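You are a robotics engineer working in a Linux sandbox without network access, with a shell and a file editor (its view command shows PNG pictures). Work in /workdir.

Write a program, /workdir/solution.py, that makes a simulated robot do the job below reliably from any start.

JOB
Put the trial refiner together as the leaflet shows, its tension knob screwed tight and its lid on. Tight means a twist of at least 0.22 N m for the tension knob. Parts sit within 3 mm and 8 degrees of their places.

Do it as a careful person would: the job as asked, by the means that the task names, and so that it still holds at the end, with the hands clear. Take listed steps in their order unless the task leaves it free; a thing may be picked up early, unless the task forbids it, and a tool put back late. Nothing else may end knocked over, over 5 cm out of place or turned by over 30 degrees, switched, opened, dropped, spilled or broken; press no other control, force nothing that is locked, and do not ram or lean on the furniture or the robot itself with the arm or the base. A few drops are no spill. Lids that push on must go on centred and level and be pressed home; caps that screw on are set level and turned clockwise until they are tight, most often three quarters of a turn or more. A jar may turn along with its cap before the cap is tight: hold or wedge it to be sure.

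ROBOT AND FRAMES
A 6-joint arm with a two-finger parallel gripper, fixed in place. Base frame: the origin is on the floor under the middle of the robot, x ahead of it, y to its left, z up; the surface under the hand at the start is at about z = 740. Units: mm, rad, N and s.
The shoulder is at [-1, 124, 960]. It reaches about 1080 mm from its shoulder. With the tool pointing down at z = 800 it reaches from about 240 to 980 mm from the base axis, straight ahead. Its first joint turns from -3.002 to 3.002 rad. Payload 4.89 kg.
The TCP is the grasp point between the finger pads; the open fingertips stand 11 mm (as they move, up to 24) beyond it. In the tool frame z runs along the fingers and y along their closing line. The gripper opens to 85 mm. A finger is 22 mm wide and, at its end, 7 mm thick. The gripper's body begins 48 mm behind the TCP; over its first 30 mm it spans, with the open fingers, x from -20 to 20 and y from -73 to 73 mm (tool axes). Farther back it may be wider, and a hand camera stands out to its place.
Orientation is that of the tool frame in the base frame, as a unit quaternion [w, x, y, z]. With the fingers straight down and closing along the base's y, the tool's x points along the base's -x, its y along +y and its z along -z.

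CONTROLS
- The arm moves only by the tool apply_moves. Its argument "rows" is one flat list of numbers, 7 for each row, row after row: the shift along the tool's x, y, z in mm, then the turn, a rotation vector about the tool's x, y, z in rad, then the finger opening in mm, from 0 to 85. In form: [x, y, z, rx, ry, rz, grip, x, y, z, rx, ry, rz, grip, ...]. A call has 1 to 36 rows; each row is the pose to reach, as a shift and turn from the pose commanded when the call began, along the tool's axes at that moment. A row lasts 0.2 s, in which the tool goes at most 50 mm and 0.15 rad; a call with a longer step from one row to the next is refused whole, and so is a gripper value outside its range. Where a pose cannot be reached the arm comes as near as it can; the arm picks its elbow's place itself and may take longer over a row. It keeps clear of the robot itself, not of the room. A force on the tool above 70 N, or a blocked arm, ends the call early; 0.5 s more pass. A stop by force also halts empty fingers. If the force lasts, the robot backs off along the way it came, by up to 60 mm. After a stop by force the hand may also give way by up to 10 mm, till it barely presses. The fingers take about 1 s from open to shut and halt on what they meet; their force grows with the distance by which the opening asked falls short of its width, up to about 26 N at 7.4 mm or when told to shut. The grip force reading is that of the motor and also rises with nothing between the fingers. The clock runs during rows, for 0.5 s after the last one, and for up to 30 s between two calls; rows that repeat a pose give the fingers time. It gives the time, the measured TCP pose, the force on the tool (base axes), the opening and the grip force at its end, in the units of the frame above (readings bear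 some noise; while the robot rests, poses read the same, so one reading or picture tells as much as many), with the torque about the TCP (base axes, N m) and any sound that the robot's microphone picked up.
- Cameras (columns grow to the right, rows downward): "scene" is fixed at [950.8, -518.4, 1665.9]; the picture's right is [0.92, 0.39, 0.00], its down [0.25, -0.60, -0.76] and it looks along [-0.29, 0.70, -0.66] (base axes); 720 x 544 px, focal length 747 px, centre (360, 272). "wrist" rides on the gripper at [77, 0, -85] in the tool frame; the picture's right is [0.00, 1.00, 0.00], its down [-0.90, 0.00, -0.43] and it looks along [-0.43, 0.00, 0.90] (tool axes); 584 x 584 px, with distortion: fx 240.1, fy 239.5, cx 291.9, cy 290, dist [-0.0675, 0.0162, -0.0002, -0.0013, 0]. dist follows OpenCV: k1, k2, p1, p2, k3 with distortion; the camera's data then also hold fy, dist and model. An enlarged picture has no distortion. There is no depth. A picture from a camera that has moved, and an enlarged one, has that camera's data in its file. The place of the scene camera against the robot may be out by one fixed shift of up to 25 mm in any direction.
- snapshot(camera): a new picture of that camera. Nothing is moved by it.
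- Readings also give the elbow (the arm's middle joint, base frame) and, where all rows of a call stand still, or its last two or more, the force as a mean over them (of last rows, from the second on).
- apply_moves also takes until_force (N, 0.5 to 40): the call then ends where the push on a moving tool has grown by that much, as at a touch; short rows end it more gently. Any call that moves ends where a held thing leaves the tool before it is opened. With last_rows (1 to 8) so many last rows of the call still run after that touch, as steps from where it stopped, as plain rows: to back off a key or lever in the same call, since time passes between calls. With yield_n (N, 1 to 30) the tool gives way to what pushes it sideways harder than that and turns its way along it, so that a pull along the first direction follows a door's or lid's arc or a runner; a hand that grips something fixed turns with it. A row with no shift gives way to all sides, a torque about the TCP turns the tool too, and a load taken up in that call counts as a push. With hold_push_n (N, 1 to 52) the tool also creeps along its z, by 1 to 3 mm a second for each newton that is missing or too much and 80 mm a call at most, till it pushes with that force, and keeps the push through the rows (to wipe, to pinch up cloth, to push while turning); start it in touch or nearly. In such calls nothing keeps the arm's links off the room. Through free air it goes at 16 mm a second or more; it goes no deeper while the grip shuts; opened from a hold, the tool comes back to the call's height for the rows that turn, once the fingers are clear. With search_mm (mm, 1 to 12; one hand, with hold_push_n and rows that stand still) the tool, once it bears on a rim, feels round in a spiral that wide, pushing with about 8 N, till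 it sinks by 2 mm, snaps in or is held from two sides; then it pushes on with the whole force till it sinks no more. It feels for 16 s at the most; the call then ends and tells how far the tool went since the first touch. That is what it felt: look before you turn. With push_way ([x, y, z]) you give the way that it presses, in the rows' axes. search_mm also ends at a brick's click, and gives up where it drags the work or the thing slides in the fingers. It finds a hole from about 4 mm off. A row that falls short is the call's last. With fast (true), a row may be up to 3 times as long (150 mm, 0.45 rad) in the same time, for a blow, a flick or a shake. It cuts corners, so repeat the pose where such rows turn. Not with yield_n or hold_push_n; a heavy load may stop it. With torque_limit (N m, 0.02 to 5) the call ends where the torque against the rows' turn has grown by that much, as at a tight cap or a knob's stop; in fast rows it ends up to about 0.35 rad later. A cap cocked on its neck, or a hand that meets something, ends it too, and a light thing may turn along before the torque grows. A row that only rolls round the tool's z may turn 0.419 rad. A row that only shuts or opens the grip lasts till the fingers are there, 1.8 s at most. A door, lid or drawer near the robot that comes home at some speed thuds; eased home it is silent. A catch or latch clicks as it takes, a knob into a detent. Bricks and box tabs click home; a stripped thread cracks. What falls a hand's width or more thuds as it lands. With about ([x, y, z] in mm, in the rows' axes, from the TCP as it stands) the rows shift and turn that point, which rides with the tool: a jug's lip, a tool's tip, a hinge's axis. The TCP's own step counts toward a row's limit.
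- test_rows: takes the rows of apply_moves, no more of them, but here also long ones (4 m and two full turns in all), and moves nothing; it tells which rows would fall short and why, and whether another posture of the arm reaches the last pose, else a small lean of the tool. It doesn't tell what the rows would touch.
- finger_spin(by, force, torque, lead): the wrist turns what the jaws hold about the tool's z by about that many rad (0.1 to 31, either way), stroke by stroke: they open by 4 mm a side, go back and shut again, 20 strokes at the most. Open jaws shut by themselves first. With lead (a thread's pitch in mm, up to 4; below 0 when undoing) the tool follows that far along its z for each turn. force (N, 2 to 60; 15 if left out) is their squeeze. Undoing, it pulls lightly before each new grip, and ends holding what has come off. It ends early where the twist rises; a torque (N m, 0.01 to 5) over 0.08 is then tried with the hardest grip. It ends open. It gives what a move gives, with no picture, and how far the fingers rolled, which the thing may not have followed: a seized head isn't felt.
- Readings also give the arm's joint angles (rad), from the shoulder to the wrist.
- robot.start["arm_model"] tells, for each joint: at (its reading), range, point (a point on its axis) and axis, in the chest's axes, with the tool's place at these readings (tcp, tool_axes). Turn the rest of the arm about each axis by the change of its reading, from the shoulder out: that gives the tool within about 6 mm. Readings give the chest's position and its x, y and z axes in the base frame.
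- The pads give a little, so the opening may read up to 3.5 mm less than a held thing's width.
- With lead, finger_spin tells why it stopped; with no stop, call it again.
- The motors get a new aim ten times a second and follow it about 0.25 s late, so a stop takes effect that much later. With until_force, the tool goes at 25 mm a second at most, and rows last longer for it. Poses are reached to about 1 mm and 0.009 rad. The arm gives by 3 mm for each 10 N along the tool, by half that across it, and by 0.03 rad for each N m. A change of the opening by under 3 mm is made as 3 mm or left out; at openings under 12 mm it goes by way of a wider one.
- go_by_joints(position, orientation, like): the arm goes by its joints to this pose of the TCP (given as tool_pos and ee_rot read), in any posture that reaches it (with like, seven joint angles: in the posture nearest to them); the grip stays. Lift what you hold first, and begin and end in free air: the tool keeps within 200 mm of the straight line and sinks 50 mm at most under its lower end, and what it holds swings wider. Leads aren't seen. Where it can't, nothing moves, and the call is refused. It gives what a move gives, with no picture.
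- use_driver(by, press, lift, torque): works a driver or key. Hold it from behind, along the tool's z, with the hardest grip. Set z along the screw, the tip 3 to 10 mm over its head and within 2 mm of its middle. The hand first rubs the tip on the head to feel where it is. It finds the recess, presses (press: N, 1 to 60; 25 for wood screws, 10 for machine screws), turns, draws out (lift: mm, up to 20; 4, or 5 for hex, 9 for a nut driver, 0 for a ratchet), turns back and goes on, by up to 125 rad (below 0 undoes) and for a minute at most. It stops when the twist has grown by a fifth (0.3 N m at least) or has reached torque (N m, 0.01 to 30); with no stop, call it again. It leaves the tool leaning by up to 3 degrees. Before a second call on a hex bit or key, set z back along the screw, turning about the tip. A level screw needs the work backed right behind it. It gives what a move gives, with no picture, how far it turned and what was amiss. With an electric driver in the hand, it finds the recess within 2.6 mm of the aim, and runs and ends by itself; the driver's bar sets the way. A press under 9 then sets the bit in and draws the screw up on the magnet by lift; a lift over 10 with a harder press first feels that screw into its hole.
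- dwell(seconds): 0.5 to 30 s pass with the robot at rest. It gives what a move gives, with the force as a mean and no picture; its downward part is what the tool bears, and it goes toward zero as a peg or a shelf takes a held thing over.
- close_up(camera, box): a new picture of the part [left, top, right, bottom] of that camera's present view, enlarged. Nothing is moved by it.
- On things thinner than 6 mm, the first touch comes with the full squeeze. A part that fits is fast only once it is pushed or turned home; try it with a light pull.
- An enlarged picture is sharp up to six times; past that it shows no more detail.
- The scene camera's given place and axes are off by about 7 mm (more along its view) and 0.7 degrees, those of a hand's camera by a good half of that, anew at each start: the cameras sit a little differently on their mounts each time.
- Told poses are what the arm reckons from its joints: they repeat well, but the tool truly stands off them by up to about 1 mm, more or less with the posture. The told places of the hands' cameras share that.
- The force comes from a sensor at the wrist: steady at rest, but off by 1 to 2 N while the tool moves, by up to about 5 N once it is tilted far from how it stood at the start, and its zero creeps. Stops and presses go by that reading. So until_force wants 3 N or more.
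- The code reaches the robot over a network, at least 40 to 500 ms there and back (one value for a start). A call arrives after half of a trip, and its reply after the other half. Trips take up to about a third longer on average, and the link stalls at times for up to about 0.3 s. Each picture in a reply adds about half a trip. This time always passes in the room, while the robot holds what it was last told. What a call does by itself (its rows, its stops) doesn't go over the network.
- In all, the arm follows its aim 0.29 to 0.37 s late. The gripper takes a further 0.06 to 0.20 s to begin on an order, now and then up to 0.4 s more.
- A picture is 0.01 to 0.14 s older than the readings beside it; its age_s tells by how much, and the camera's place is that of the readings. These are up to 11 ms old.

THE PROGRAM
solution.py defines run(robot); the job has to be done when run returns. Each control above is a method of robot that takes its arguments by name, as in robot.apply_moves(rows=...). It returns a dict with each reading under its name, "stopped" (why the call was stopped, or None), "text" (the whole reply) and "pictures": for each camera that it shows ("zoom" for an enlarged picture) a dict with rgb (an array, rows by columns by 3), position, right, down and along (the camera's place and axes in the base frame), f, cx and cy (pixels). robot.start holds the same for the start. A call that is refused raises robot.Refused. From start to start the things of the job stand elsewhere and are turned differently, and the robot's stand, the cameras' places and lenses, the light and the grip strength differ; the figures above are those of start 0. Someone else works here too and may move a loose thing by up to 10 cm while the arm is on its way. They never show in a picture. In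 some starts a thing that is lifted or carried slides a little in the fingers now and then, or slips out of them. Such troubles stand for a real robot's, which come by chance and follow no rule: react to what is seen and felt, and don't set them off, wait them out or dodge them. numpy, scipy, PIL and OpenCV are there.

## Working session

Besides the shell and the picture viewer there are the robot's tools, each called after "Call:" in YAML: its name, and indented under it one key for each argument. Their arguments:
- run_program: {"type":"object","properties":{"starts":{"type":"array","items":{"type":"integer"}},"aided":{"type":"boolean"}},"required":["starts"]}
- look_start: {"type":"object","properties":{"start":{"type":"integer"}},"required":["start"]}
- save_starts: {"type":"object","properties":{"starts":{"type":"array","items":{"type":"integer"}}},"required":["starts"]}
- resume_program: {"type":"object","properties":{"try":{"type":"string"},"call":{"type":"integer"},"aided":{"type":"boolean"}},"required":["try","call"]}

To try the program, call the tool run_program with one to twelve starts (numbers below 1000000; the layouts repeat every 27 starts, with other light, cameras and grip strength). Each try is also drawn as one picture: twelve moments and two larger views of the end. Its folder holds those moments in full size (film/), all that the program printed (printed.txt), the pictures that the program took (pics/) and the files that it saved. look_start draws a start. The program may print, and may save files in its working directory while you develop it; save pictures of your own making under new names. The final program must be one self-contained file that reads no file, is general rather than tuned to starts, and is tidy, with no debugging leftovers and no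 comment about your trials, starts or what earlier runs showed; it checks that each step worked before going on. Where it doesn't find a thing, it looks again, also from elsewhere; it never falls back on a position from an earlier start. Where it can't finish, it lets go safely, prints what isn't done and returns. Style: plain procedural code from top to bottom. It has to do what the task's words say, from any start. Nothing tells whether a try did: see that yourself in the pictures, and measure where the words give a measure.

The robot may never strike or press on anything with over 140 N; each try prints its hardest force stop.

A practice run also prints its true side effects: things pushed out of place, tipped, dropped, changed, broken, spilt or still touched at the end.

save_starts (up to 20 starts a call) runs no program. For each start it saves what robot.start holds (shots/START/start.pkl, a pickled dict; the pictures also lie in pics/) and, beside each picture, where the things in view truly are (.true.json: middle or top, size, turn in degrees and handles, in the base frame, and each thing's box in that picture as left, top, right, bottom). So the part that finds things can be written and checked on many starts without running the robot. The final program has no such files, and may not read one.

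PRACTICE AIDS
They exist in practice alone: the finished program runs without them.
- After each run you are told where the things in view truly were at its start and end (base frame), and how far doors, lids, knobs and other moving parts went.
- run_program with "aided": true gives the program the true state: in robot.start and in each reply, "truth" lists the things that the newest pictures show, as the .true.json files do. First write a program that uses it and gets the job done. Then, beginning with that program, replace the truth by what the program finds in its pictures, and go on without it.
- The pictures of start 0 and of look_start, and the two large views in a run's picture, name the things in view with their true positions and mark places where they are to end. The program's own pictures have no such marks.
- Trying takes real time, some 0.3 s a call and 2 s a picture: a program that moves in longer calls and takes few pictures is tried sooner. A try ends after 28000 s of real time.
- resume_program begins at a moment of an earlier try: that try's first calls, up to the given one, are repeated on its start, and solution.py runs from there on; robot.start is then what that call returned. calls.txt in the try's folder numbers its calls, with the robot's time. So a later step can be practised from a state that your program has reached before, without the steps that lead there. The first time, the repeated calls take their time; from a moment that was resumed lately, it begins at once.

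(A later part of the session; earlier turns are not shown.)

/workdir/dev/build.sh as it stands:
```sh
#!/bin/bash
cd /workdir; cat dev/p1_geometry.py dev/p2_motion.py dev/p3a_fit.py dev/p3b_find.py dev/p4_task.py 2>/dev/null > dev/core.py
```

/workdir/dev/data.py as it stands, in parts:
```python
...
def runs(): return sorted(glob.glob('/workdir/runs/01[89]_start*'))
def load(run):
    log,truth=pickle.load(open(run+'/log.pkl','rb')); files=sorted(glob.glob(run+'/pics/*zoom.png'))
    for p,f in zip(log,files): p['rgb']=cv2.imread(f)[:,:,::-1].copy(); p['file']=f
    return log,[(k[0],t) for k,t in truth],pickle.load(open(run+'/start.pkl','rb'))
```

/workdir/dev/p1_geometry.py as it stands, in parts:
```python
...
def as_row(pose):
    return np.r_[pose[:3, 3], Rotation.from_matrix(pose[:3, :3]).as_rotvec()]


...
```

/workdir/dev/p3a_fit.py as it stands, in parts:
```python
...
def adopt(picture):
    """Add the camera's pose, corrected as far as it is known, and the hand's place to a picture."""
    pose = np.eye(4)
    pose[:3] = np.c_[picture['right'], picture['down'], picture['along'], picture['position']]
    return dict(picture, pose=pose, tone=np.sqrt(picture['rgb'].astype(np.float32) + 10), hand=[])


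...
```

```bash
cd /workdir; cat dev/p3b_find.py; cat dev/e14.py; cat dev/data.py; cat dev/lib2.py
```

```text
# ---------------------------------------------------------------- recognising things

def silhouette(shape, project, size):
    """A mask of the shape, whose points project gives the pixels for."""
    mask = np.zeros(size, np.uint8)
    circle = np.array([[np.cos(t), np.sin(t), 0] for t in np.arange(24) * np.pi / 12])
    corners = np.array([[x, y, z] for x in (-1, 1) for y in (-1, 1) for z in (-1, 1)])

    def filled(points):
        outline = cv2.convexHull(np.clip(16 * project(points), -1e6, 1e6).astype(np.int32))
        return cv2.fillConvexPoly(np.zeros(size, np.uint8), outline, 1, shift=4)

    for form, centre, extent in shape:
        if form == 'box':
            mask |= filled(centre + corners * extent)
        else:
            ends = centre + [0, 0, extent[2]], centre - [0, 0, extent[2]]
            hole = filled(ends[0] + circle * extent[1]) & filled(ends[1] + circle * extent[1]) if extent[1] else 0
            mask |= filled(np.vstack([end + circle * extent[0] for end in ends])) & (1 - hole)
    return mask


def ramp(value, none, full):
    return np.clip((value - none) / (full - none), 0, 1)


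def blur(image, width):
    return cv2.GaussianBlur(image.astype(np.float32), (0, 0), width)


def tints(picture):
    """Log brightness, and log red and blue against green, of each pixel."""
    tone = np.log(blur(picture['rgb'], 0.8) + 8)
    return tone[..., 1], tone[..., ::2] - tone[..., 1:2]


def wood_near(picture, centre):
    """The table's tint in a ring round the base."""
    ring = [centre + [r * np.cos(t), r * np.sin(t), 0] for r in range(130, 200, 10) for t in np.arange(0, 6.28, 0.05)]
    found = sample(tints(picture)[1], pixels(picture, np.array(ring)))
    found = found[norm(found - WOOD, axis=1) < 0.16]
    return np.median(found, 0) if len(found) > 20 else WOOD


def materials(picture):
    """How much each pixel looks like each material, judged against the table's colour."""
    if 'looks' not in picture:
        light, tint = tints(picture)
        wood = picture['wood']
        for _ in range(3):
            table = norm(tint - wood, axis=2) < 0.05
            wood = np.median(tint[table], 0) if table.mean() > 0.03 else wood
        red, blue = np.moveaxis(tint - wood, 2, 0)
        usual = np.median(light[table] if table.any() else light)
        light = light - usual - blur((light - usual) * table, 30) / (blur(table, 30) + 0.01)
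        grain = np.sqrt(blur((light - blur(light, 3)) ** 2, 3))
        plain = ramp(blue, 0.42, 0.32) * ramp(blue, -0.3, -0.15) * ramp(red, 0.2, 0.1)
        grey = plain * ramp(blue, 0.035, 0.09)
        free = 1 - sum(silhouette(shape, lambda p: pixels(picture, put(pose, p)), light.shape)
                       for shape, pose in picture['hand'])
        looks = {'wood': ramp(np.abs(red + blue), 0.12, 0.06) * ramp(blue, 0.08, 0.04) * ramp(blue, -0.4, -0.3),
                 'red': ramp(red, 0.3, 0.5),
                 'blue': ramp(blue, 0.25, 0.42) * ramp(red, -0.12, -0.25),
                 'brass': ramp(blue, -0.3, -0.48) * ramp(red, 0.55, 0.4),
                 'beech': ramp(blue, -0.05, -0.11) * ramp(blue, -0.45, -0.33) * ramp(red, 0.05, 0.1) * ramp(red, 0.4, 0.3),
                 'dark': plain * ramp(light, -0.45, -0.7),
                 'grey': grey,
                 'clear': grey * ramp(np.abs(light + 0.12), 0.4, 0.25) * ramp(grain, 0.1, 0.05),
                 'steel': grey * np.maximum(ramp(light, -0.2, -0.35), ramp(grain, 0.05, 0.1)),
                 'mottled': grey * ramp(grain, 0.04, 0.08),
                 'print': blur(ramp(blue, 0.0, 0.05) * ramp(grain, 0.03, 0.07), 3)}
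        picture['looks'] = {name: (look * free).astype(np.float32) for name, look in looks.items()}
    return picture['looks']


WOOD = np.array([0.15, -0.26])
QUARTER = np.pi / 2

# What each thing looks like, and the ways it can lie: its middle's height, its tilt, and after how much
# of a turn about the vertical it looks the same again.
LOOKS = {
    'base': ('red', [(70, 0, 90)]),
    'leaflet': ('print', [(133, 54, 360)]),
    'board': ('beech', [(4, 0, 360)]),
    'lid': ('clear', [(14, 0, 1)]),
    'drum': ('steel', [(38, 0, 1)]),
    'carrier': ('grey', [(9, 0, 180)]),
    'wiper': ('blue', [(6.2, 81, 360)]),
    'seal': ('red', [(3, 0, 1)]),
    'collar': ('brass', [(4, 0, 1)]),
    'roller': ('mottled', [(30, 90, 180), (26, 19, 360)]),
    'block': ('dark', [(7, 0, 180)]),
    'knob': ('dark', [(15, 0, 60)]),
    'spring': ('mottled', [(13, 0, 1)]),
}


def resting(kind, step):
    """The poses in which a thing can lie on a level top at the origin, step degrees apart."""
    across = turn(z=QUARTER) if kind == 'leaflet' else np.eye(4)
    return [shift(z=height) @ turn(z=np.radians(yaw)) @ turn(y=np.radians(tilt)) @ across
            for height, tilt, period in LOOKS[kind][1] for yaw in range(0, period, step)]


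def compare(kind, picture, spot, window, step):
    """Match a thing's silhouette, as it would look lying at spot, with the picture up to window mm from there.

    Returns for each resting pose a map of scores over the ground, and the width of the maps' cells.
    """
    shape = [tube(93, 0, 37, 38)] if kind == 'drum' else SHAPES[kind]
    cell = np.clip(radius(shape) / 24, 0.7, 6)
    half, wide = int((1.6 * radius(shape) + 8) / cell), int(window / cell)
    eye, poses = picture['pose'][:3, 3] - spot, resting(kind, step)
    level = poses[0][2, 3]
    x, y = np.meshgrid(*2 * [cell * np.arange(-half - wide, half + wide + 1)])
    spots = pixels(picture, spot + np.dstack([x, y, 0 * x + level])).astype(np.float32)
    look, wood = (cv2.remap(materials(picture)[name], spots, None, cv2.INTER_LINEAR) for name in (LOOKS[kind][0], 'wood'))

    def ground(points):
        return (eye[:2] + (points - eye)[:, :2] * (level - eye[2]) / np.minimum(points[:, 2:] - eye[2], -1)) / cell + half

    maps = []
    for pose in poses:
        inner = silhouette(shape, lambda p: ground(put(pose, p)), (2 * half + 1,) * 2).astype(np.float32)
        band = (blur(inner, max(2.5, 3 / cell)) > 0.04) * (1 - inner)
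        band /= band.sum() + 1
        score = cv2.matchTemplate(look, inner / (inner.sum() + 1) - band, cv2.TM_CCORR)
        maps.append(score if kind == 'leaflet' else score * ramp(cv2.matchTemplate(wood, band, cv2.TM_CCORR), 0.1, 0.45))
    return poses, np.array(maps), cell


def sightings(kind, picture, spot, window, count):
    """The likeliest places of a thing in a picture: a list of (score, poses), the best pose first."""
    _, maps, cell = compare(kind, picture, spot, window, 30)
    rough, found = maps.max(0), []
    for _ in range(count):
        _, score, _, peak = cv2.minMaxLoc(rough)
        if score < 0.15:
            break
        cv2.circle(rough, peak, int(radius(SHAPES[kind]) / cell), 0, -1)
        place = spot + np.r_[cell * (np.array(peak) - len(rough) // 2), 0]
        poses, maps, _ = compare(kind, picture, place, 6 + 0.2 * radius(SHAPES[kind]), 6)
        peaks = [cv2.minMaxLoc(scores)[1::2] for scores in maps]
        poses = [shift(*place) @ shift(*cell * (np.array(at) - len(maps[0]) // 2)) @ pose for (_, at), pose in zip(peaks, poses)]
        order = np.argsort([-score for score, _ in peaks])
        found.append((peaks[order[0]][0], [poses[k] for k in order if peaks[k][0] > 0.9 * peaks[order[0]][0] - 0.01]))
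    return sorted(found, key=lambda sighting: -sighting[0])


def settle(kind, poses, pictures):
    """The best fit to the pictures, out of those that begin at clearly different ones of these poses."""
    starts, results = [], []
    for pose in poses:
        if len(starts) < 6 and all(norm(as_row(inv(other) @ pose)[3:]) > 0.3 for other in starts):
            starts.append(pose)
            for spread, doubt in (([4, 4, 0.7, 0.004, 0.004, 0.1], 1), ([4, 4, 4, 0.15, 0.15, 0.1], 0.9)):
                fitted, support = fit(SHAPES[kind], pose, pictures, spread, (6, 4, 2.5, 1.5, 1))
                results.append((support * doubt, fitted))
    return max(results, key=lambda result: result[0])
import json
LOG=[]
def take(point,span,label):
    lens=S['robot'].start['pictures']['wrist']
    x,y,z=put(inv(S['tool']@S['told']),point)
    k=lens['f']/z*(1+lens['dist'][0]*(x*x+y*y)/z/z)
    half=np.clip(k*span,49,200)
    u,v=np.clip([lens['cx']+k*x,lens['cy']+k*y],half,583-half)
    r=S['robot'].close_up(camera='wrist',box=[int(u-half),int(v-half),int(u+half),int(v+half)])
    p={k:v for k,v in r['pictures']['zoom'].items() if k!='rgb'}
    p.update(tool=S['tool'],width=S['width'],label=label,truth=r['truth']); LOG.append(p)
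    for t in r['truth']: S['truth'][(t['name'].split()[-1],int(t['centre'][0])//8,int(t['centre'][1])//8)]=t
def leaning(point,lean,way=None):
    way=heading(point-SHOULDER) if way is None else way
    return np.array([np.sin(lean)*np.cos(way),np.sin(lean)*np.sin(way),-np.cos(lean)])
def over(point,height):
    for lean in np.radians(np.arange(0,60,5)):
        along=leaning(point,lean); pose=rolled(point-height*along,along,0)
        if reachable(pose): return pose
def go(T,z):
    a=S['aim'].copy(); a[2,3]=max(z,a[2,3]); b=T.copy(); b[2,3]=max(z,b[2,3])
    for P in (drawn_in(a),drawn_in(b),T):
        if norm(P-S['aim'])>2 or P is T:
            r=move(P)
            if r: print('STOP',r[:120],S['tool'][:3,3])
def run(robot):
    init(robot,85)
    w=robot.start['pictures']['wrist']; C=np.eye(4); C[:3]=np.c_[w['right'],w['down'],w['along'],w['position']]
    S['told']=inv(S['tool'])@C
    S['truth']={(t['name'].split()[-1],int(t['centre'][0])//8,int(t['centre'][1])//8):t for t in robot.start['truth']}
    pickle.dump(robot.start,open('start.pkl','wb'))
    b=np.array([t for k,t in S['truth'].items() if k[0]=='base'][0]['centre']); b[2]=810; az=heading(b-SHOULDER)
    for k,(height,lean,way,roll) in enumerate(((290,0,0,0),(190,0,0,-2.1),(190,0,0,2.1),(170,0,0,0),(230,0.5,0,0),(230,0.45,1.3,1.0),(230,0.45,-1.3,-1.0))):
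        along=leaning(b,lean,az+way); T=drawn_in(rolled(b-height*along,along,roll))
        go(T,0); take(b,165,'base')
    F=shift(b[0],b[1],740)@turn(z=heading(b))
    for x,y in [(-120,y) for y in (-450,-150,150,450)]+[(170,y) for y in (450,150,-150,-450)]:
        Q=put(F,[x,y,0]); go(over(Q,400),1080); take(Q,270,'survey')
    rng=np.random.default_rng(int(b[0]))
    todo=[(k[0],t) for k,t in S['truth'].items() if k[0] in SHAPES and k[0]!='base']
    todo.sort(key=lambda kt:heading(np.array(kt[1]['centre'])))
    for kind,t in todo:
        P=np.array(t['centre'])+np.r_[rng.normal(0,4,2),0]; big=kind in('drum','lid','carrier','board')
        T=over(P,240 if big else 170); go(T,930 if kind!='drum' else 1000); take(P,190 if big else 130,kind+' top')
        if kind!='board':
            T=over(P,120 if big else 90)@turn(z=rng.uniform(-1.2,1.2)); go(T,0); take(P,125 if big else 55,kind+' near')
        if kind in ('carrier','drum','lid'): go(over(P,240),0)
    go(over(b,250),1060); T0=S['aim']; res=[]
    for i in range(40):
        r,a=rng.uniform(330,650),az+rng.uniform(-0.6,0.6); P=SHOULDER+[r*np.cos(a),r*np.sin(a),0]; P[2]=rng.uniform(760,1080)
        T=rolled(P,leaning(P,rng.uniform(0,0.9),a+np.pi+rng.normal(0,1)),rng.uniform(-2.8,2.8))
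        rows=[float(v) for k in range(1,7) for v in [*as_row(inv(T0)@between(T0,T,k/6)),85]]
        try: res.append((T,robot.test_rows(rows=rows)['text']))
        except robot.Refused as e: res.append((T,'refused '+str(e)))
    pickle.dump(res,open('reach.pkl','wb'))
    pickle.dump((LOG,list(S['truth'].items())),open('log.pkl','wb'))
    print(len(LOG),len(todo))
import pickle,glob,cv2,numpy as np
def runs(): return sorted(glob.glob('/workdir/runs/01[89]_start*'))
def load(run):
    log,truth=pickle.load(open(run+'/log.pkl','rb')); files=sorted(glob.glob(run+'/pics/*zoom.png'))
    for p,f in zip(log,files): p['rgb']=cv2.imread(f)[:,:,::-1].copy(); p['file']=f
    return log,[(k[0],t) for k,t in truth],pickle.load(open(run+'/start.pkl','rb'))
import pickle
def init(robot,g=85):
    S['robot']=robot; read(robot.start); S['grip']=g; S['aim']=S['tool']
def at(p,yaw,lean=0): return shift(*p)@turn(z=yaw)@turn(y=-lean)@DOWN
def say(t=''):
    r=S['reply']
    extra=[l[:150] for l in r['text'].split('\n') if l.split(':')[0] not in ('clock','tool_pos','ee_rot','ft_force','torque','grip_width','finger_force','joint angles','elbow','chest position','chest axes',"joints allow a turn about the tool's z of",'mean force')]
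    print(t,r['tool_pos'],'F',S['force'],r['torque'],'g',r['grip_width'],r['finger_force'],*extra)
def via(T,z=990):
    assert reachable(T),(wrist_axes(T[:3,3],T[:3,2]),roll_of(T))
    a=S['aim'].copy(); a[2,3]=max(z,a[2,3]); move(drawn_in(a)); b=T.copy(); b[2,3]=max(z,b[2,3]); move(drawn_in(b)); move(T,30)
def shot(name,h=49,u=292,v=290,cam='wrist'):
    r=S['robot'].close_up(camera=cam,box=[int(u-h),int(v-h),int(u+h),int(v+h)]); p=r['pictures']['zoom']; p['T']=S['tool']; p['g']=S['width']
    pickle.dump(p,open(name+'.pkl','wb')); cv2.imwrite(name+'.png',p['rgb'][:,:,::-1]); return r
def tell(r,*names):
    print('   truth',*[(t['name'].split()[-1],*map(int,t['centre']),t['yaw'],t['tilt']) for t in r.get('truth') or [] if t['name'].split()[-1] in names])
BY=np.radians(-44.3); B=shift(419.3,-414.3,0)@turn(z=BY)
```

```bash
cd /workdir; cat dev/t1.py dev/t3.py dev/t4.py dev/t5.py; cat dev/mont.py; ls shots | tr '\n' ' '; ls shots/0 shots/0/pics; python3 - <<'E'
import json
t=json.load(open([f for f in __import__('glob').glob('/workdir/shots/5/pics/*scene.true.json')][0]))
print(json.dumps(t)[:2500])
E
```

```text
from core import *
import data,time,pickle
np.set_printoptions(precision=2,suppress=True,linewidth=170)
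def prep(p):
    q=adopt(p); q['pose']=q['pose']@S['mount']; q['hand']=[(hand_shape(p['width'])[5:],p['tool'])]; return q
if __name__=='__main__':
  out={}
  for run in data.runs():
    log,truth,start=data.load(run); S['mount']=np.eye(4)
    t=[t for k,t in truth if k=='base'][0]
    B=shift(*t['centre'][:2],810)@turn(z=np.radians(t['yaw']))
    P=[prep(p) for p in log if p['label']=='base']; t0=time.time()
    B1,s=fit(SHAPES['base'],shift(3,-3)@B,P,[20,20,3,.003,.003,.1],(12,8,5,3,2,1,1),calibrate=True)
    m=as_row(S['mount']); d=as_row(inv(B)@B1)
    each=[fit(SHAPES['base'],B1,[p],[3,3,3,1e-4,1e-4,.01],(1,1)) for p in P]
    e=np.array([as_row(inv(B1)@a)[:3] for a,_ in each])
    print(run[-7:],'%.2f'%s,m[:3],np.degrees(m[3:]),'base',(B1-B)[:3,3],np.degrees(d[3:]),'scatter',e.std(0),'%.1fs'%(time.time()-t0))
    out[run]=(S['mount'],B1)
  pickle.dump(out,open('/workdir/dev/cal.pkl','wb'))
from t1 import *
def true_pose(kind,t):
    c=t['centre']; a=np.radians(t['yaw']); tl=np.radians(t['tilt'])
    if kind=='wiper': return shift(*c)@turn(z=a)@turn(y=tl)
    if kind=='roller': return shift(*c)@turn(z=a)@turn(y=np.pi/2 if c[2]>768 else np.radians(19))
    if kind=='knob': return shift(*c)@turn(z=a+np.pi/6)
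    if kind=='board': return shift(c[0],c[1],744)@turn(z=a)
    if kind=='base': return shift(c[0],c[1],810)@turn(z=a)
    return shift(*c)@turn(z=a)
if __name__=='__main__':
  cal=pickle.load(open('cal.pkl','rb')); F={}; W=[]
  for run in data.runs():
    log,truth,start=data.load(run); S['mount'],B=cal[run]
    for p in log:
        if p['label']!='survey' and 'top' not in p['label']: continue
        p=prep(p); lg=np.log(cv2.GaussianBlur(p['rgb'].astype(np.float32),(0,0),0.8)+8)
        f=np.dstack([lg[...,0]-lg[...,1],lg[...,2]-lg[...,1],lg[...,1]])
        ref=np.array([.17,-.3])
        for it in range(4):
            w=norm(f[...,:2]-ref,axis=2)<(0.12,0.08,0.06,0.06)[it]; ref=np.median(f[w][:,:2],0)
        w=w.astype(np.float32); L=cv2.GaussianBlur(f[...,2]*w,(0,0),40)/(cv2.GaussianBlur(w,(0,0),40)+1e-6)
        W.append((*ref,np.median(f[w>0][:,2]),w.mean()))
        g=f-np.dstack([0*L+ref[0],0*L+ref[1],L])
        F.setdefault('wood',[]).append(g[cv2.erode(cv2.dilate(w,np.ones((9,9))),np.ones((21,21)))>0][::200])
        for k,t in truth:
            if k not in SHAPES: continue
            T=true_pose(k,t); sh=SHAPES[k] if k!='drum' else [tube(88,0,37,38)]
            uv=pixels(p,T[:3,3])
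            if min(uv)<60 or max(uv)>500: continue
            m=silhouette(sh,lambda P:pixels(p,put(T,P)),(584,584)); m=cv2.erode(m,np.ones((4,4),np.uint8))>0
            if m.sum()>10: F.setdefault(k,[]).append(g[m][np.random.permutation(m.sum())[:150]])
  W=np.array(W); print(np.percentile(W,[0,5,50,95,100],axis=0))
  im=np.full((900,1800,3),255,np.uint8); cols=[(0,0,0),(0,0,255),(255,0,0),(0,160,0),(0,160,220),(200,0,200),(200,200,0),(120,120,120),(0,80,160),(255,120,120),(120,220,120),(80,0,120),(180,180,255)]
  for (k,v),c in zip(F.items(),cols):
    v=np.vstack(v); print(k.ljust(8),*[np.percentile(v[:,i],[5,25,50,75,95]) for i in range(3)])
from t3 import *
import sys
cal=pickle.load(open('cal.pkl','rb')); R={}
for run in data.runs()[2:]:
    log,truth,start=data.load(run); S['mount'],B=cal[run]; t0=time.time()
    wood=wood_near(prep(log[0]),put(B,[0,0,-70]))
    P=[dict(prep(p),wood=wood) for p in log if p['label']=='survey']
    for kind in list(LOOKS)[2:]:
        found=[]
        for p in P:
            found+=[(s,T[0],p['file'][-12:]) for s,T in sightings(kind,p,on_level(p,(292,292),740),330,3)]
        tr=[np.array(t['centre']) for k,t in truth if k==kind]
        for c in tr:
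            g=[(s,norm((T[:3,3]-c)[:2])) for s,T,_ in found if norm((T[:3,3]-c)[:2])<20]
            R.setdefault(kind,[[],[]])[0].append(max(g) if g else (0,99))
        bad=[(s,T,f) for s,T,f in found if all(norm((T[:3,3]-c)[:2])>=20 for c in tr)]
        if bad:
            s,T,f=max(bad,key=lambda b:b[0]); d,k=min((norm((T[:3,3]-t['centre'])[:2]),k) for k,t in truth)
            R[kind][1].append('%.2f%s'%(s,k[:3] if d<60 else '?'))
    print(run[-7:],'%.0fs'%(time.time()-t0),end=' ')
print()
for k,(g,b) in R.items():
    g=np.array(g); print(k,'true',np.sort(g[:,0])[:6],'err',np.sort(g[:,1])[-3:],'\n    false',*sorted(b)[::-1][:8])
from t3 import *
import sys
cal=pickle.load(open('cal.pkl','rb')); R={}; kinds=sys.argv[1:]; tiles=[]
def draw(p,kind,T,size=300,txt=''):
    im=p['rgb'][:,:,::-1].copy(); pts,_=visible_edges(p,SHAPES[kind],T,())
    c=pixels(p,T[:3,3]); uv=pixels(p,put(T,pts)); h=max(30,np.abs(uv-c).max()*1.25) if len(uv) else 200
    k=size/2/h; im=cv2.warpAffine(im,np.array([[k,0,size/2-k*c[0]],[0,k,size/2-k*c[1]]]),(size,size))
    for u in (uv-c)*k+size/2: cv2.circle(im,(int(u[0]*8),int(u[1]*8)),6,(0,255,0),-1,cv2.LINE_AA,3)
    cv2.putText(im,txt,(3,12),0,0.45,(0,255,255)); return im
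if __name__=='__main__':
  for run in data.runs():
    log,truth,start=data.load(run); S['mount'],B=cal[run]; t0=time.time()
    wood=wood_near(prep(log[0]),put(B,[0,0,-70]))
    todo=[(k,t) for k,t in truth if k in SHAPES and k not in('base','leaflet')]
    for i,p in enumerate(log):
        if 'top' not in p['label']: continue
        kind=p['label'].split()[0]
        if kinds and kind not in kinds: continue
        P=[dict(prep(q),wood=wood) for q in log[i:i+(1 if kind=='board' else 2)]]
        t=min([t for k,t in todo if k==kind],key=lambda t:norm(pixels(P[0],np.array(t['centre']))-292)); c=np.array(t['centre']); TT=true_pose(kind,t)
        level=748 if kind in('wiper','roller') and c[2]-LOOKS[kind][1][0][0]>746 else 740
        s=sightings(kind,P[0],np.r_[c[:2],level],110,3); s=[x for x in s if norm((x[1][0][:3,3]-c)[:2])<25]
        if not s: print('none',run,kind); continue
        s2=sightings(kind,P[-1],np.r_[s[0][1][0][:2,3],level],10,1)
        sup,T=settle(kind,s[0][1],P)
        per=np.radians({'carrier':180,'block':180,'knob':60,'board':360,'wiper':180}.get(kind,1e-3))
        ax=np.degrees(angle(T[:3,2],TT[:3,2])); ax=min(ax,180-ax) if kind=='roller' else ax
        dy=np.degrees((heading((inv(TT)@T)[:2,0])+per/2)%per-per/2)
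        e=(T-TT)[:3,3]-np.r_[(B[:2,3]-[tt for k,tt in truth if k=='base'][0]['centre'][:2])*0,0]
        R.setdefault(kind,[]).append((s[0][0],s2[0][0] if s2 else 0,sup,*e,ax,dy))
        if ax>4 or abs(dy)>4 or norm(e)>2.6: print(run[-7:],kind,np.array(R[kind][-1]),t['tilt'],c[2]); tiles.append(draw(P[-1],kind,T,txt=run[-2:]+kind))
  for k,v in R.items():
    v=np.array(v); print(k.ljust(8),'min s',v[:,:3].min(0),'med sup %.2f'%np.median(v[:,2]),'mean',v[:,3:].mean(0),'sd',v[:,3:].std(0))
  tiles=(tiles+[np.zeros((300,300,3),np.uint8)]*18)[:18]; cv2.imwrite('/tmp/m.png',np.vstack([np.hstack(tiles[i:i+6]) for i in (0,6,12)]))
import sys
from PIL import Image, ImageDraw
out=sys.argv[1]; cols=int(sys.argv[2]); sz=int(sys.argv[3]); fs=sys.argv[4:]
ims=[Image.open(f).convert('RGB') for f in fs]
w=sz; h=int(sz*ims[0].height/ims[0].width)
W=Image.new('RGB',(w*cols,h*((len(fs)+cols-1)//cols)))
for i,(f,im) in enumerate(zip(fs,ims)):
    im=im.resize((w,h),Image.LANCZOS); ImageDraw.Draw(im).text((4,4),'/'.join(f.split('/')[-1:]),fill=(0,255,0)); W.paste(im,((i%cols)*w,(i//cols)*h))
W.save(out)
0 1 10 11 12 13 14 15 16 17 18 19 2 20 21 22 23 24 25 26 27 28 3 4 5 54 6 7 8 9 shots/0:
pics
start.pkl

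shots/0/pics:
000_scene.json
000_scene.png
000_scene.true.json
000_wrist.json
000_wrist.png
000_wrist.true.json
{"time_s": 0.0, "things": [{"name": "trial refiner base", "centre": [463.0, 533.0, 829.0], "size": [200.0, 200.0, 178.0], "yaw": -48.0, "tilt": 0, "foot_top_z": [740.0, 918.0], "box": [265, 169, 401, 294]}, {"name": "refiner drum", "centre": [241.0, 642.0, 778.0], "size": [186.0, 186.0, 76.0], "yaw": -39.0, "tilt": 0, "foot_top_z": [740.0, 816.0], "box": [266, 289, 375, 403]}, {"name": "spindle seal", "centre": [92.0, 846.0, 743.0], "size": [30.0, 30.0, 6.0], "yaw": -70.0, "tilt": 0, "foot_top_z": [740.0, 746.0], "box": [229, 466, 248, 486]}, {"name": "stone carrier", "centre": [543.0, 324.0, 749.0], "size": [143.0, 168.0, 18.0], "yaw": -49.0, "tilt": 0, "foot_top_z": [740.0, 758.0], "box": [376, 145, 450, 209]}, {"name": "granite roller", "centre": [660.0, 484.0, 778.0], "size": [52.0, 60.0, 60.0], "yaw": -45.0, "tilt": 7, "foot_top_z": [744.0, 811.0], "box": [308, 134, 339, 165]}, {"name": "drum wiper", "centre": [697.0, 245.0, 746.0], "size": [14.0, 37.0, 52.0], "yaw": -167.0, "tilt": 81, "foot_top_z": [735.0, 757.0], "box": [403, 108, 422, 128]}, {"name": "granite roller", "centre": [653.0, 608.0, 770.0], "size": [52.0, 60.0, 60.0], "yaw": 155.0, "tilt": 0, "foot_top_z": [740.0, 800.0], "box": [255, 156, 285, 186]}, {"name": "drum wiper", "centre": [676.0, 370.0, 749.0], "size": [14.0, 37.0, 52.0], "yaw": 45.0, "tilt": 93, "foot_top_z": [740.0, 758.0], "box": [356, 128, 383, 147]}, {"name": "pressure block", "centre": [787.0, 190.0, 747.0], "size": [50.0, 24.0, 14.0], "yaw": -101.0, "tilt": 0, "foot_top_z": [740.0, 754.0], "box": [409, 77, 432, 91]}, {"name": "tension spring", "centre": [57.0, 750.0, 753.0], "size": [18.0, 18.0, 26.0], "yaw": 59.0, "tilt":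 0, "foot_top_z": [740.0, 766.0], "box": [294, 466, 306, 479]}, {"name": "spring collar", "centre": [602.0, 203.0, 744.0], "size": [26.0, 26.0, 8.0], "yaw": -152.0, "tilt": 0, "foot_top_z": [740.0, 748.0], "box": [444, 136, 456, 148]}, {"name": "drum lid", "centre": [412.0, 797.0, 754.0], "size": [188.0, 188.0, 28.0], "yaw": -49.0, "tilt": 0, "foot_top_z": [740.0, 768.0], "box": [165, 258, 265, 348]}, {"name": "tension knob", "centre": [201.0, 906.0, 755.0], "size": [37.0, 32.0, 30.0], "yaw": 122.0, "tilt": 0, "foot_top_z": [740.0, 770.0], "box": [171, 413, 195, 437]}]}
```

View /workdir/start0/pics/000_scene.png

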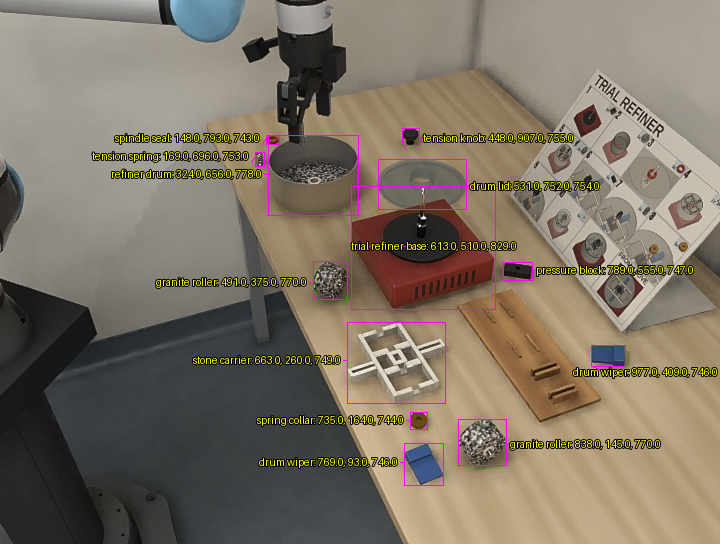

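```bash
cd /workdir; cat > dev/lay.py <<'E'
import json,glob,numpy as np,cv2
def things(s):
    T={}
    for f in glob.glob(f'/workdir/shots/{s}/pics/*.true.json'):
        for t in json.load(open(f))['things']: T[(t['name'],*t['centre'])]=t
    return [(t['name'].split()[-1],t) for t in T.values()]
if __name__=='__main__':
  for s in range(27):
    th=things(s); b=[t for k,t in th if k=='base'][0]; c=np.array(b['centre'][:2]); a=np.arctan2(c[1],c[0])
    R=np.array([[np.cos(a),np.sin(a)],[-np.sin(a),np.cos(a)]])
    print(s,len(th),'base r=%d az=%d yaw-az=%d'%(np.hypot(c[0]-60,c[1]),np.degrees(a),(b['yaw']-np.degrees(a)+90)%180-90),[k for k,t in th if k not in('base','drum','seal','carrier','roller','wiper','block','spring','collar','knob','lid')])
E
python3 dev/lay.py; python3 dev/mont.py /tmp/m.png 5 380 $(for s in 1 2 3 4 5 6 7 8 9 10 11 12 13 14 15 16 17 18 19 20; do echo shots/$s/pics/000_scene.png; done)
```

```text
0 13 base r=752 az=39 yaw-az=-84 []
1 14 base r=547 az=-44 yaw-az=0 ['leaflet']
2 13 base r=648 az=-37 yaw-az=-89 []
3 15 base r=716 az=-28 yaw-az=73 ['board', 'leaflet']
4 13 base r=703 az=-5 yaw-az=88 []
5 13 base r=668 az=49 yaw-az=82 []
6 12 base r=642 az=42 yaw-az=-86 ['board']
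7 11 base r=809 az=0 yaw-az=-85 []
8 13 base r=571 az=-38 yaw-az=-6 []
9 12 base r=696 az=45 yaw-az=-84 []
10 13 base r=579 az=48 yaw-az=87 []
11 13 base r=550 az=-55 yaw-az=-79 []
12 13 base r=721 az=39 yaw-az=86 []
13 13 base r=756 az=40 yaw-az=-88 []
14 14 base r=620 az=47 yaw-az=-9 ['board']
15 13 base r=747 az=36 yaw-az=-83 []
16 13 base r=619 az=-50 yaw-az=-77 []
17 12 base r=755 az=-49 yaw-az=-89 []
18 13 base r=621 az=7 yaw-az=79 []
19 13 base r=688 az=47 yaw-az=79 []
20 13 base r=655 az=-40 yaw-az=-5 []
21 13 base r=716 az=46 yaw-az=88 []
22 13 base r=690 az=36 yaw-az=-87 []
23 13 base r=631 az=-50 yaw-az=-3 []
24 14 base r=542 az=49 yaw-az=85 ['board']
25 13 base r=709 az=47 yaw-az=79 []
26 14 base r=545 az=35 yaw-az=-83 ['board']
```

View /tmp/m.png

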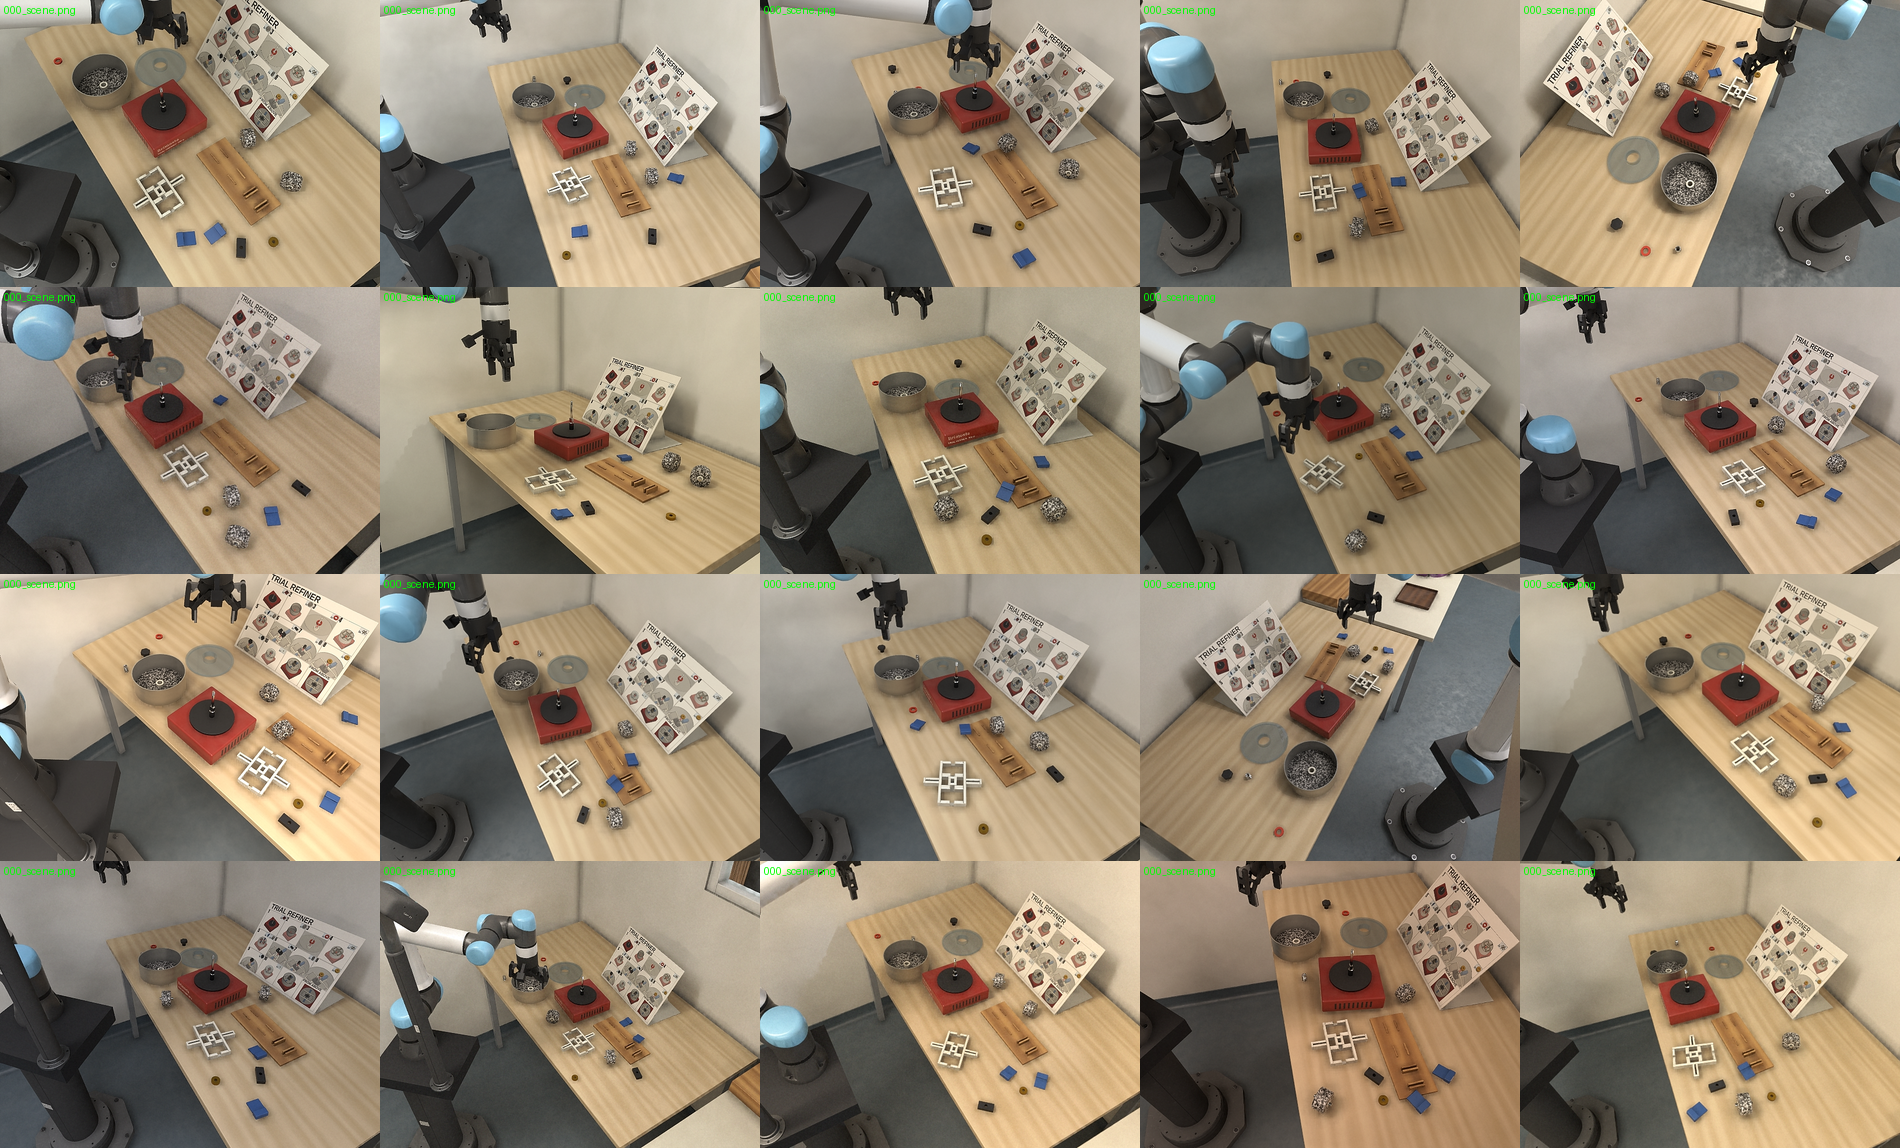

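```bash
cd /workdir/dev; ./build.sh; cat > /tmp/a.py <<'E'
import sys; sys.path.insert(0,'/workdir/dev')
from t3 import *
for run in data.runs()[:1]:
    log,truth,start=data.load(run)
    for p in log[:3]+log[16:19]:
        q=adopt(p); print(p['label'],as_row(inv(p['tool'])@q['pose']),p['f'],p['cx'],p['cy'],p['rgb'].shape)
fs=[]
for run in data.runs()[:4]:
    log,truth,start=data.load(run)
    fs+=[p['file'] for p in log[11:15]]+[log[4]['file']]
    print([(k,t['centre'],t['size'],t['yaw'],t['tilt']) for k,t in truth if k in('leaflet','base')])
import subprocess; subprocess.run(['python3','mont.py','/tmp/m.png','5','300']+fs)
E
python3 /tmp/a.py; ls /workdir/*.png /workdir/runs/00[1-6]*/*.png 2>/dev/null | head -30
```

```text
base [ 77.14  -0.52 -84.46  -0.35  -0.35   1.54] 632.5 290.6 457.6 (584, 584, 3)
base [ 77.47   0.26 -84.47  -0.35  -0.35   1.54] 471.1 290.5 383.4 (584, 584, 3)
base [ 75.79   0.22 -84.6   -0.35  -0.35   1.54] 473.0 291.6 382.6 (584, 584, 3)
block top [ 76.61  -0.91 -84.64  -0.35  -0.35   1.54] 565.1 288.2 388.5 (584, 584, 3)
block near [ 77.09  -0.81 -84.45  -0.35  -0.35   1.54] 993.7 289.0 327.9 (584, 584, 3)
collar top [ 76.75  -0.99 -84.28  -0.35  -0.35   1.54] 567.5 289.4 388.9 (584, 584, 3)
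[('base', [463.0, 533.0, 829.0], [200.0, 200.0, 178.0], -48.0, 0), ('leaflet', [755.0, 792.0, 873.0], [420.0, 193.0, 265.0], -38.0, 0)]
[('base', [869.0, 7.0, 829.0], [200.0, 200.0, 178.0], 95.0, 0), ('leaflet', [1153.0, 3.0, 873.0], [420.0, 193.0, 265.0], -97.0, 0)]
[('base', [759.0, -75.0, 829.0], [200.0, 200.0, 178.0], -97.0, 0), ('leaflet', [1120.0, -139.0, 873.0], [420.0, 193.0, 265.0], -89.0, 0)]
[('base', [483.0, -384.0, 829.0], [200.0, 200.0, 178.0], -45.0, 0), ('leaflet', [705.0, -628.0, 873.0], [420.0, 193.0, 265.0], -142.0, 0)]
/workdir/runs/004_start11/film.png
/workdir/runs/005_start1/film.png
/workdir/runs/006_start1/base_a.png
/workdir/runs/006_start1/base_b.png
/workdir/runs/006_start1/base_c.png
/workdir/runs/006_start1/base_d.png
/workdir/runs/006_start1/block0_a.png
/workdir/runs/006_start1/block0_b.png
/workdir/runs/006_start1/board_a.png
/workdir/runs/006_start1/board_b.png
/workdir/runs/006_start1/car_a.png
/workdir/runs/006_start1/car_a2.png
/workdir/runs/006_start1/car_b.png
/workdir/runs/006_start1/car_c.png
/workdir/runs/006_start1/car_d.png
/workdir/runs/006_start1/collar0_a.png
/workdir/runs/006_start1/collar0_b.png
/workdir/runs/006_start1/drum_a.png
/workdir/runs/006_start1/drum_b.png
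/workdir/runs/006_start1/drum_c.png
/workdir/runs/006_start1/film.png
/workdir/runs/006_start1/knob_a.png
/workdir/runs/006_start1/knob_b.png
/workdir/runs/006_start1/lid_a.png
/workdir/runs/006_start1/lid_b.png
/workdir/runs/006_start1/roller1_a.png
/workdir/runs/006_start1/roller1_b.png
/workdir/runs/006_start1/roller1_c.png
/workdir/runs/006_start1/seal_a.png
/workdir/runs/006_start1/seal_b.png
```

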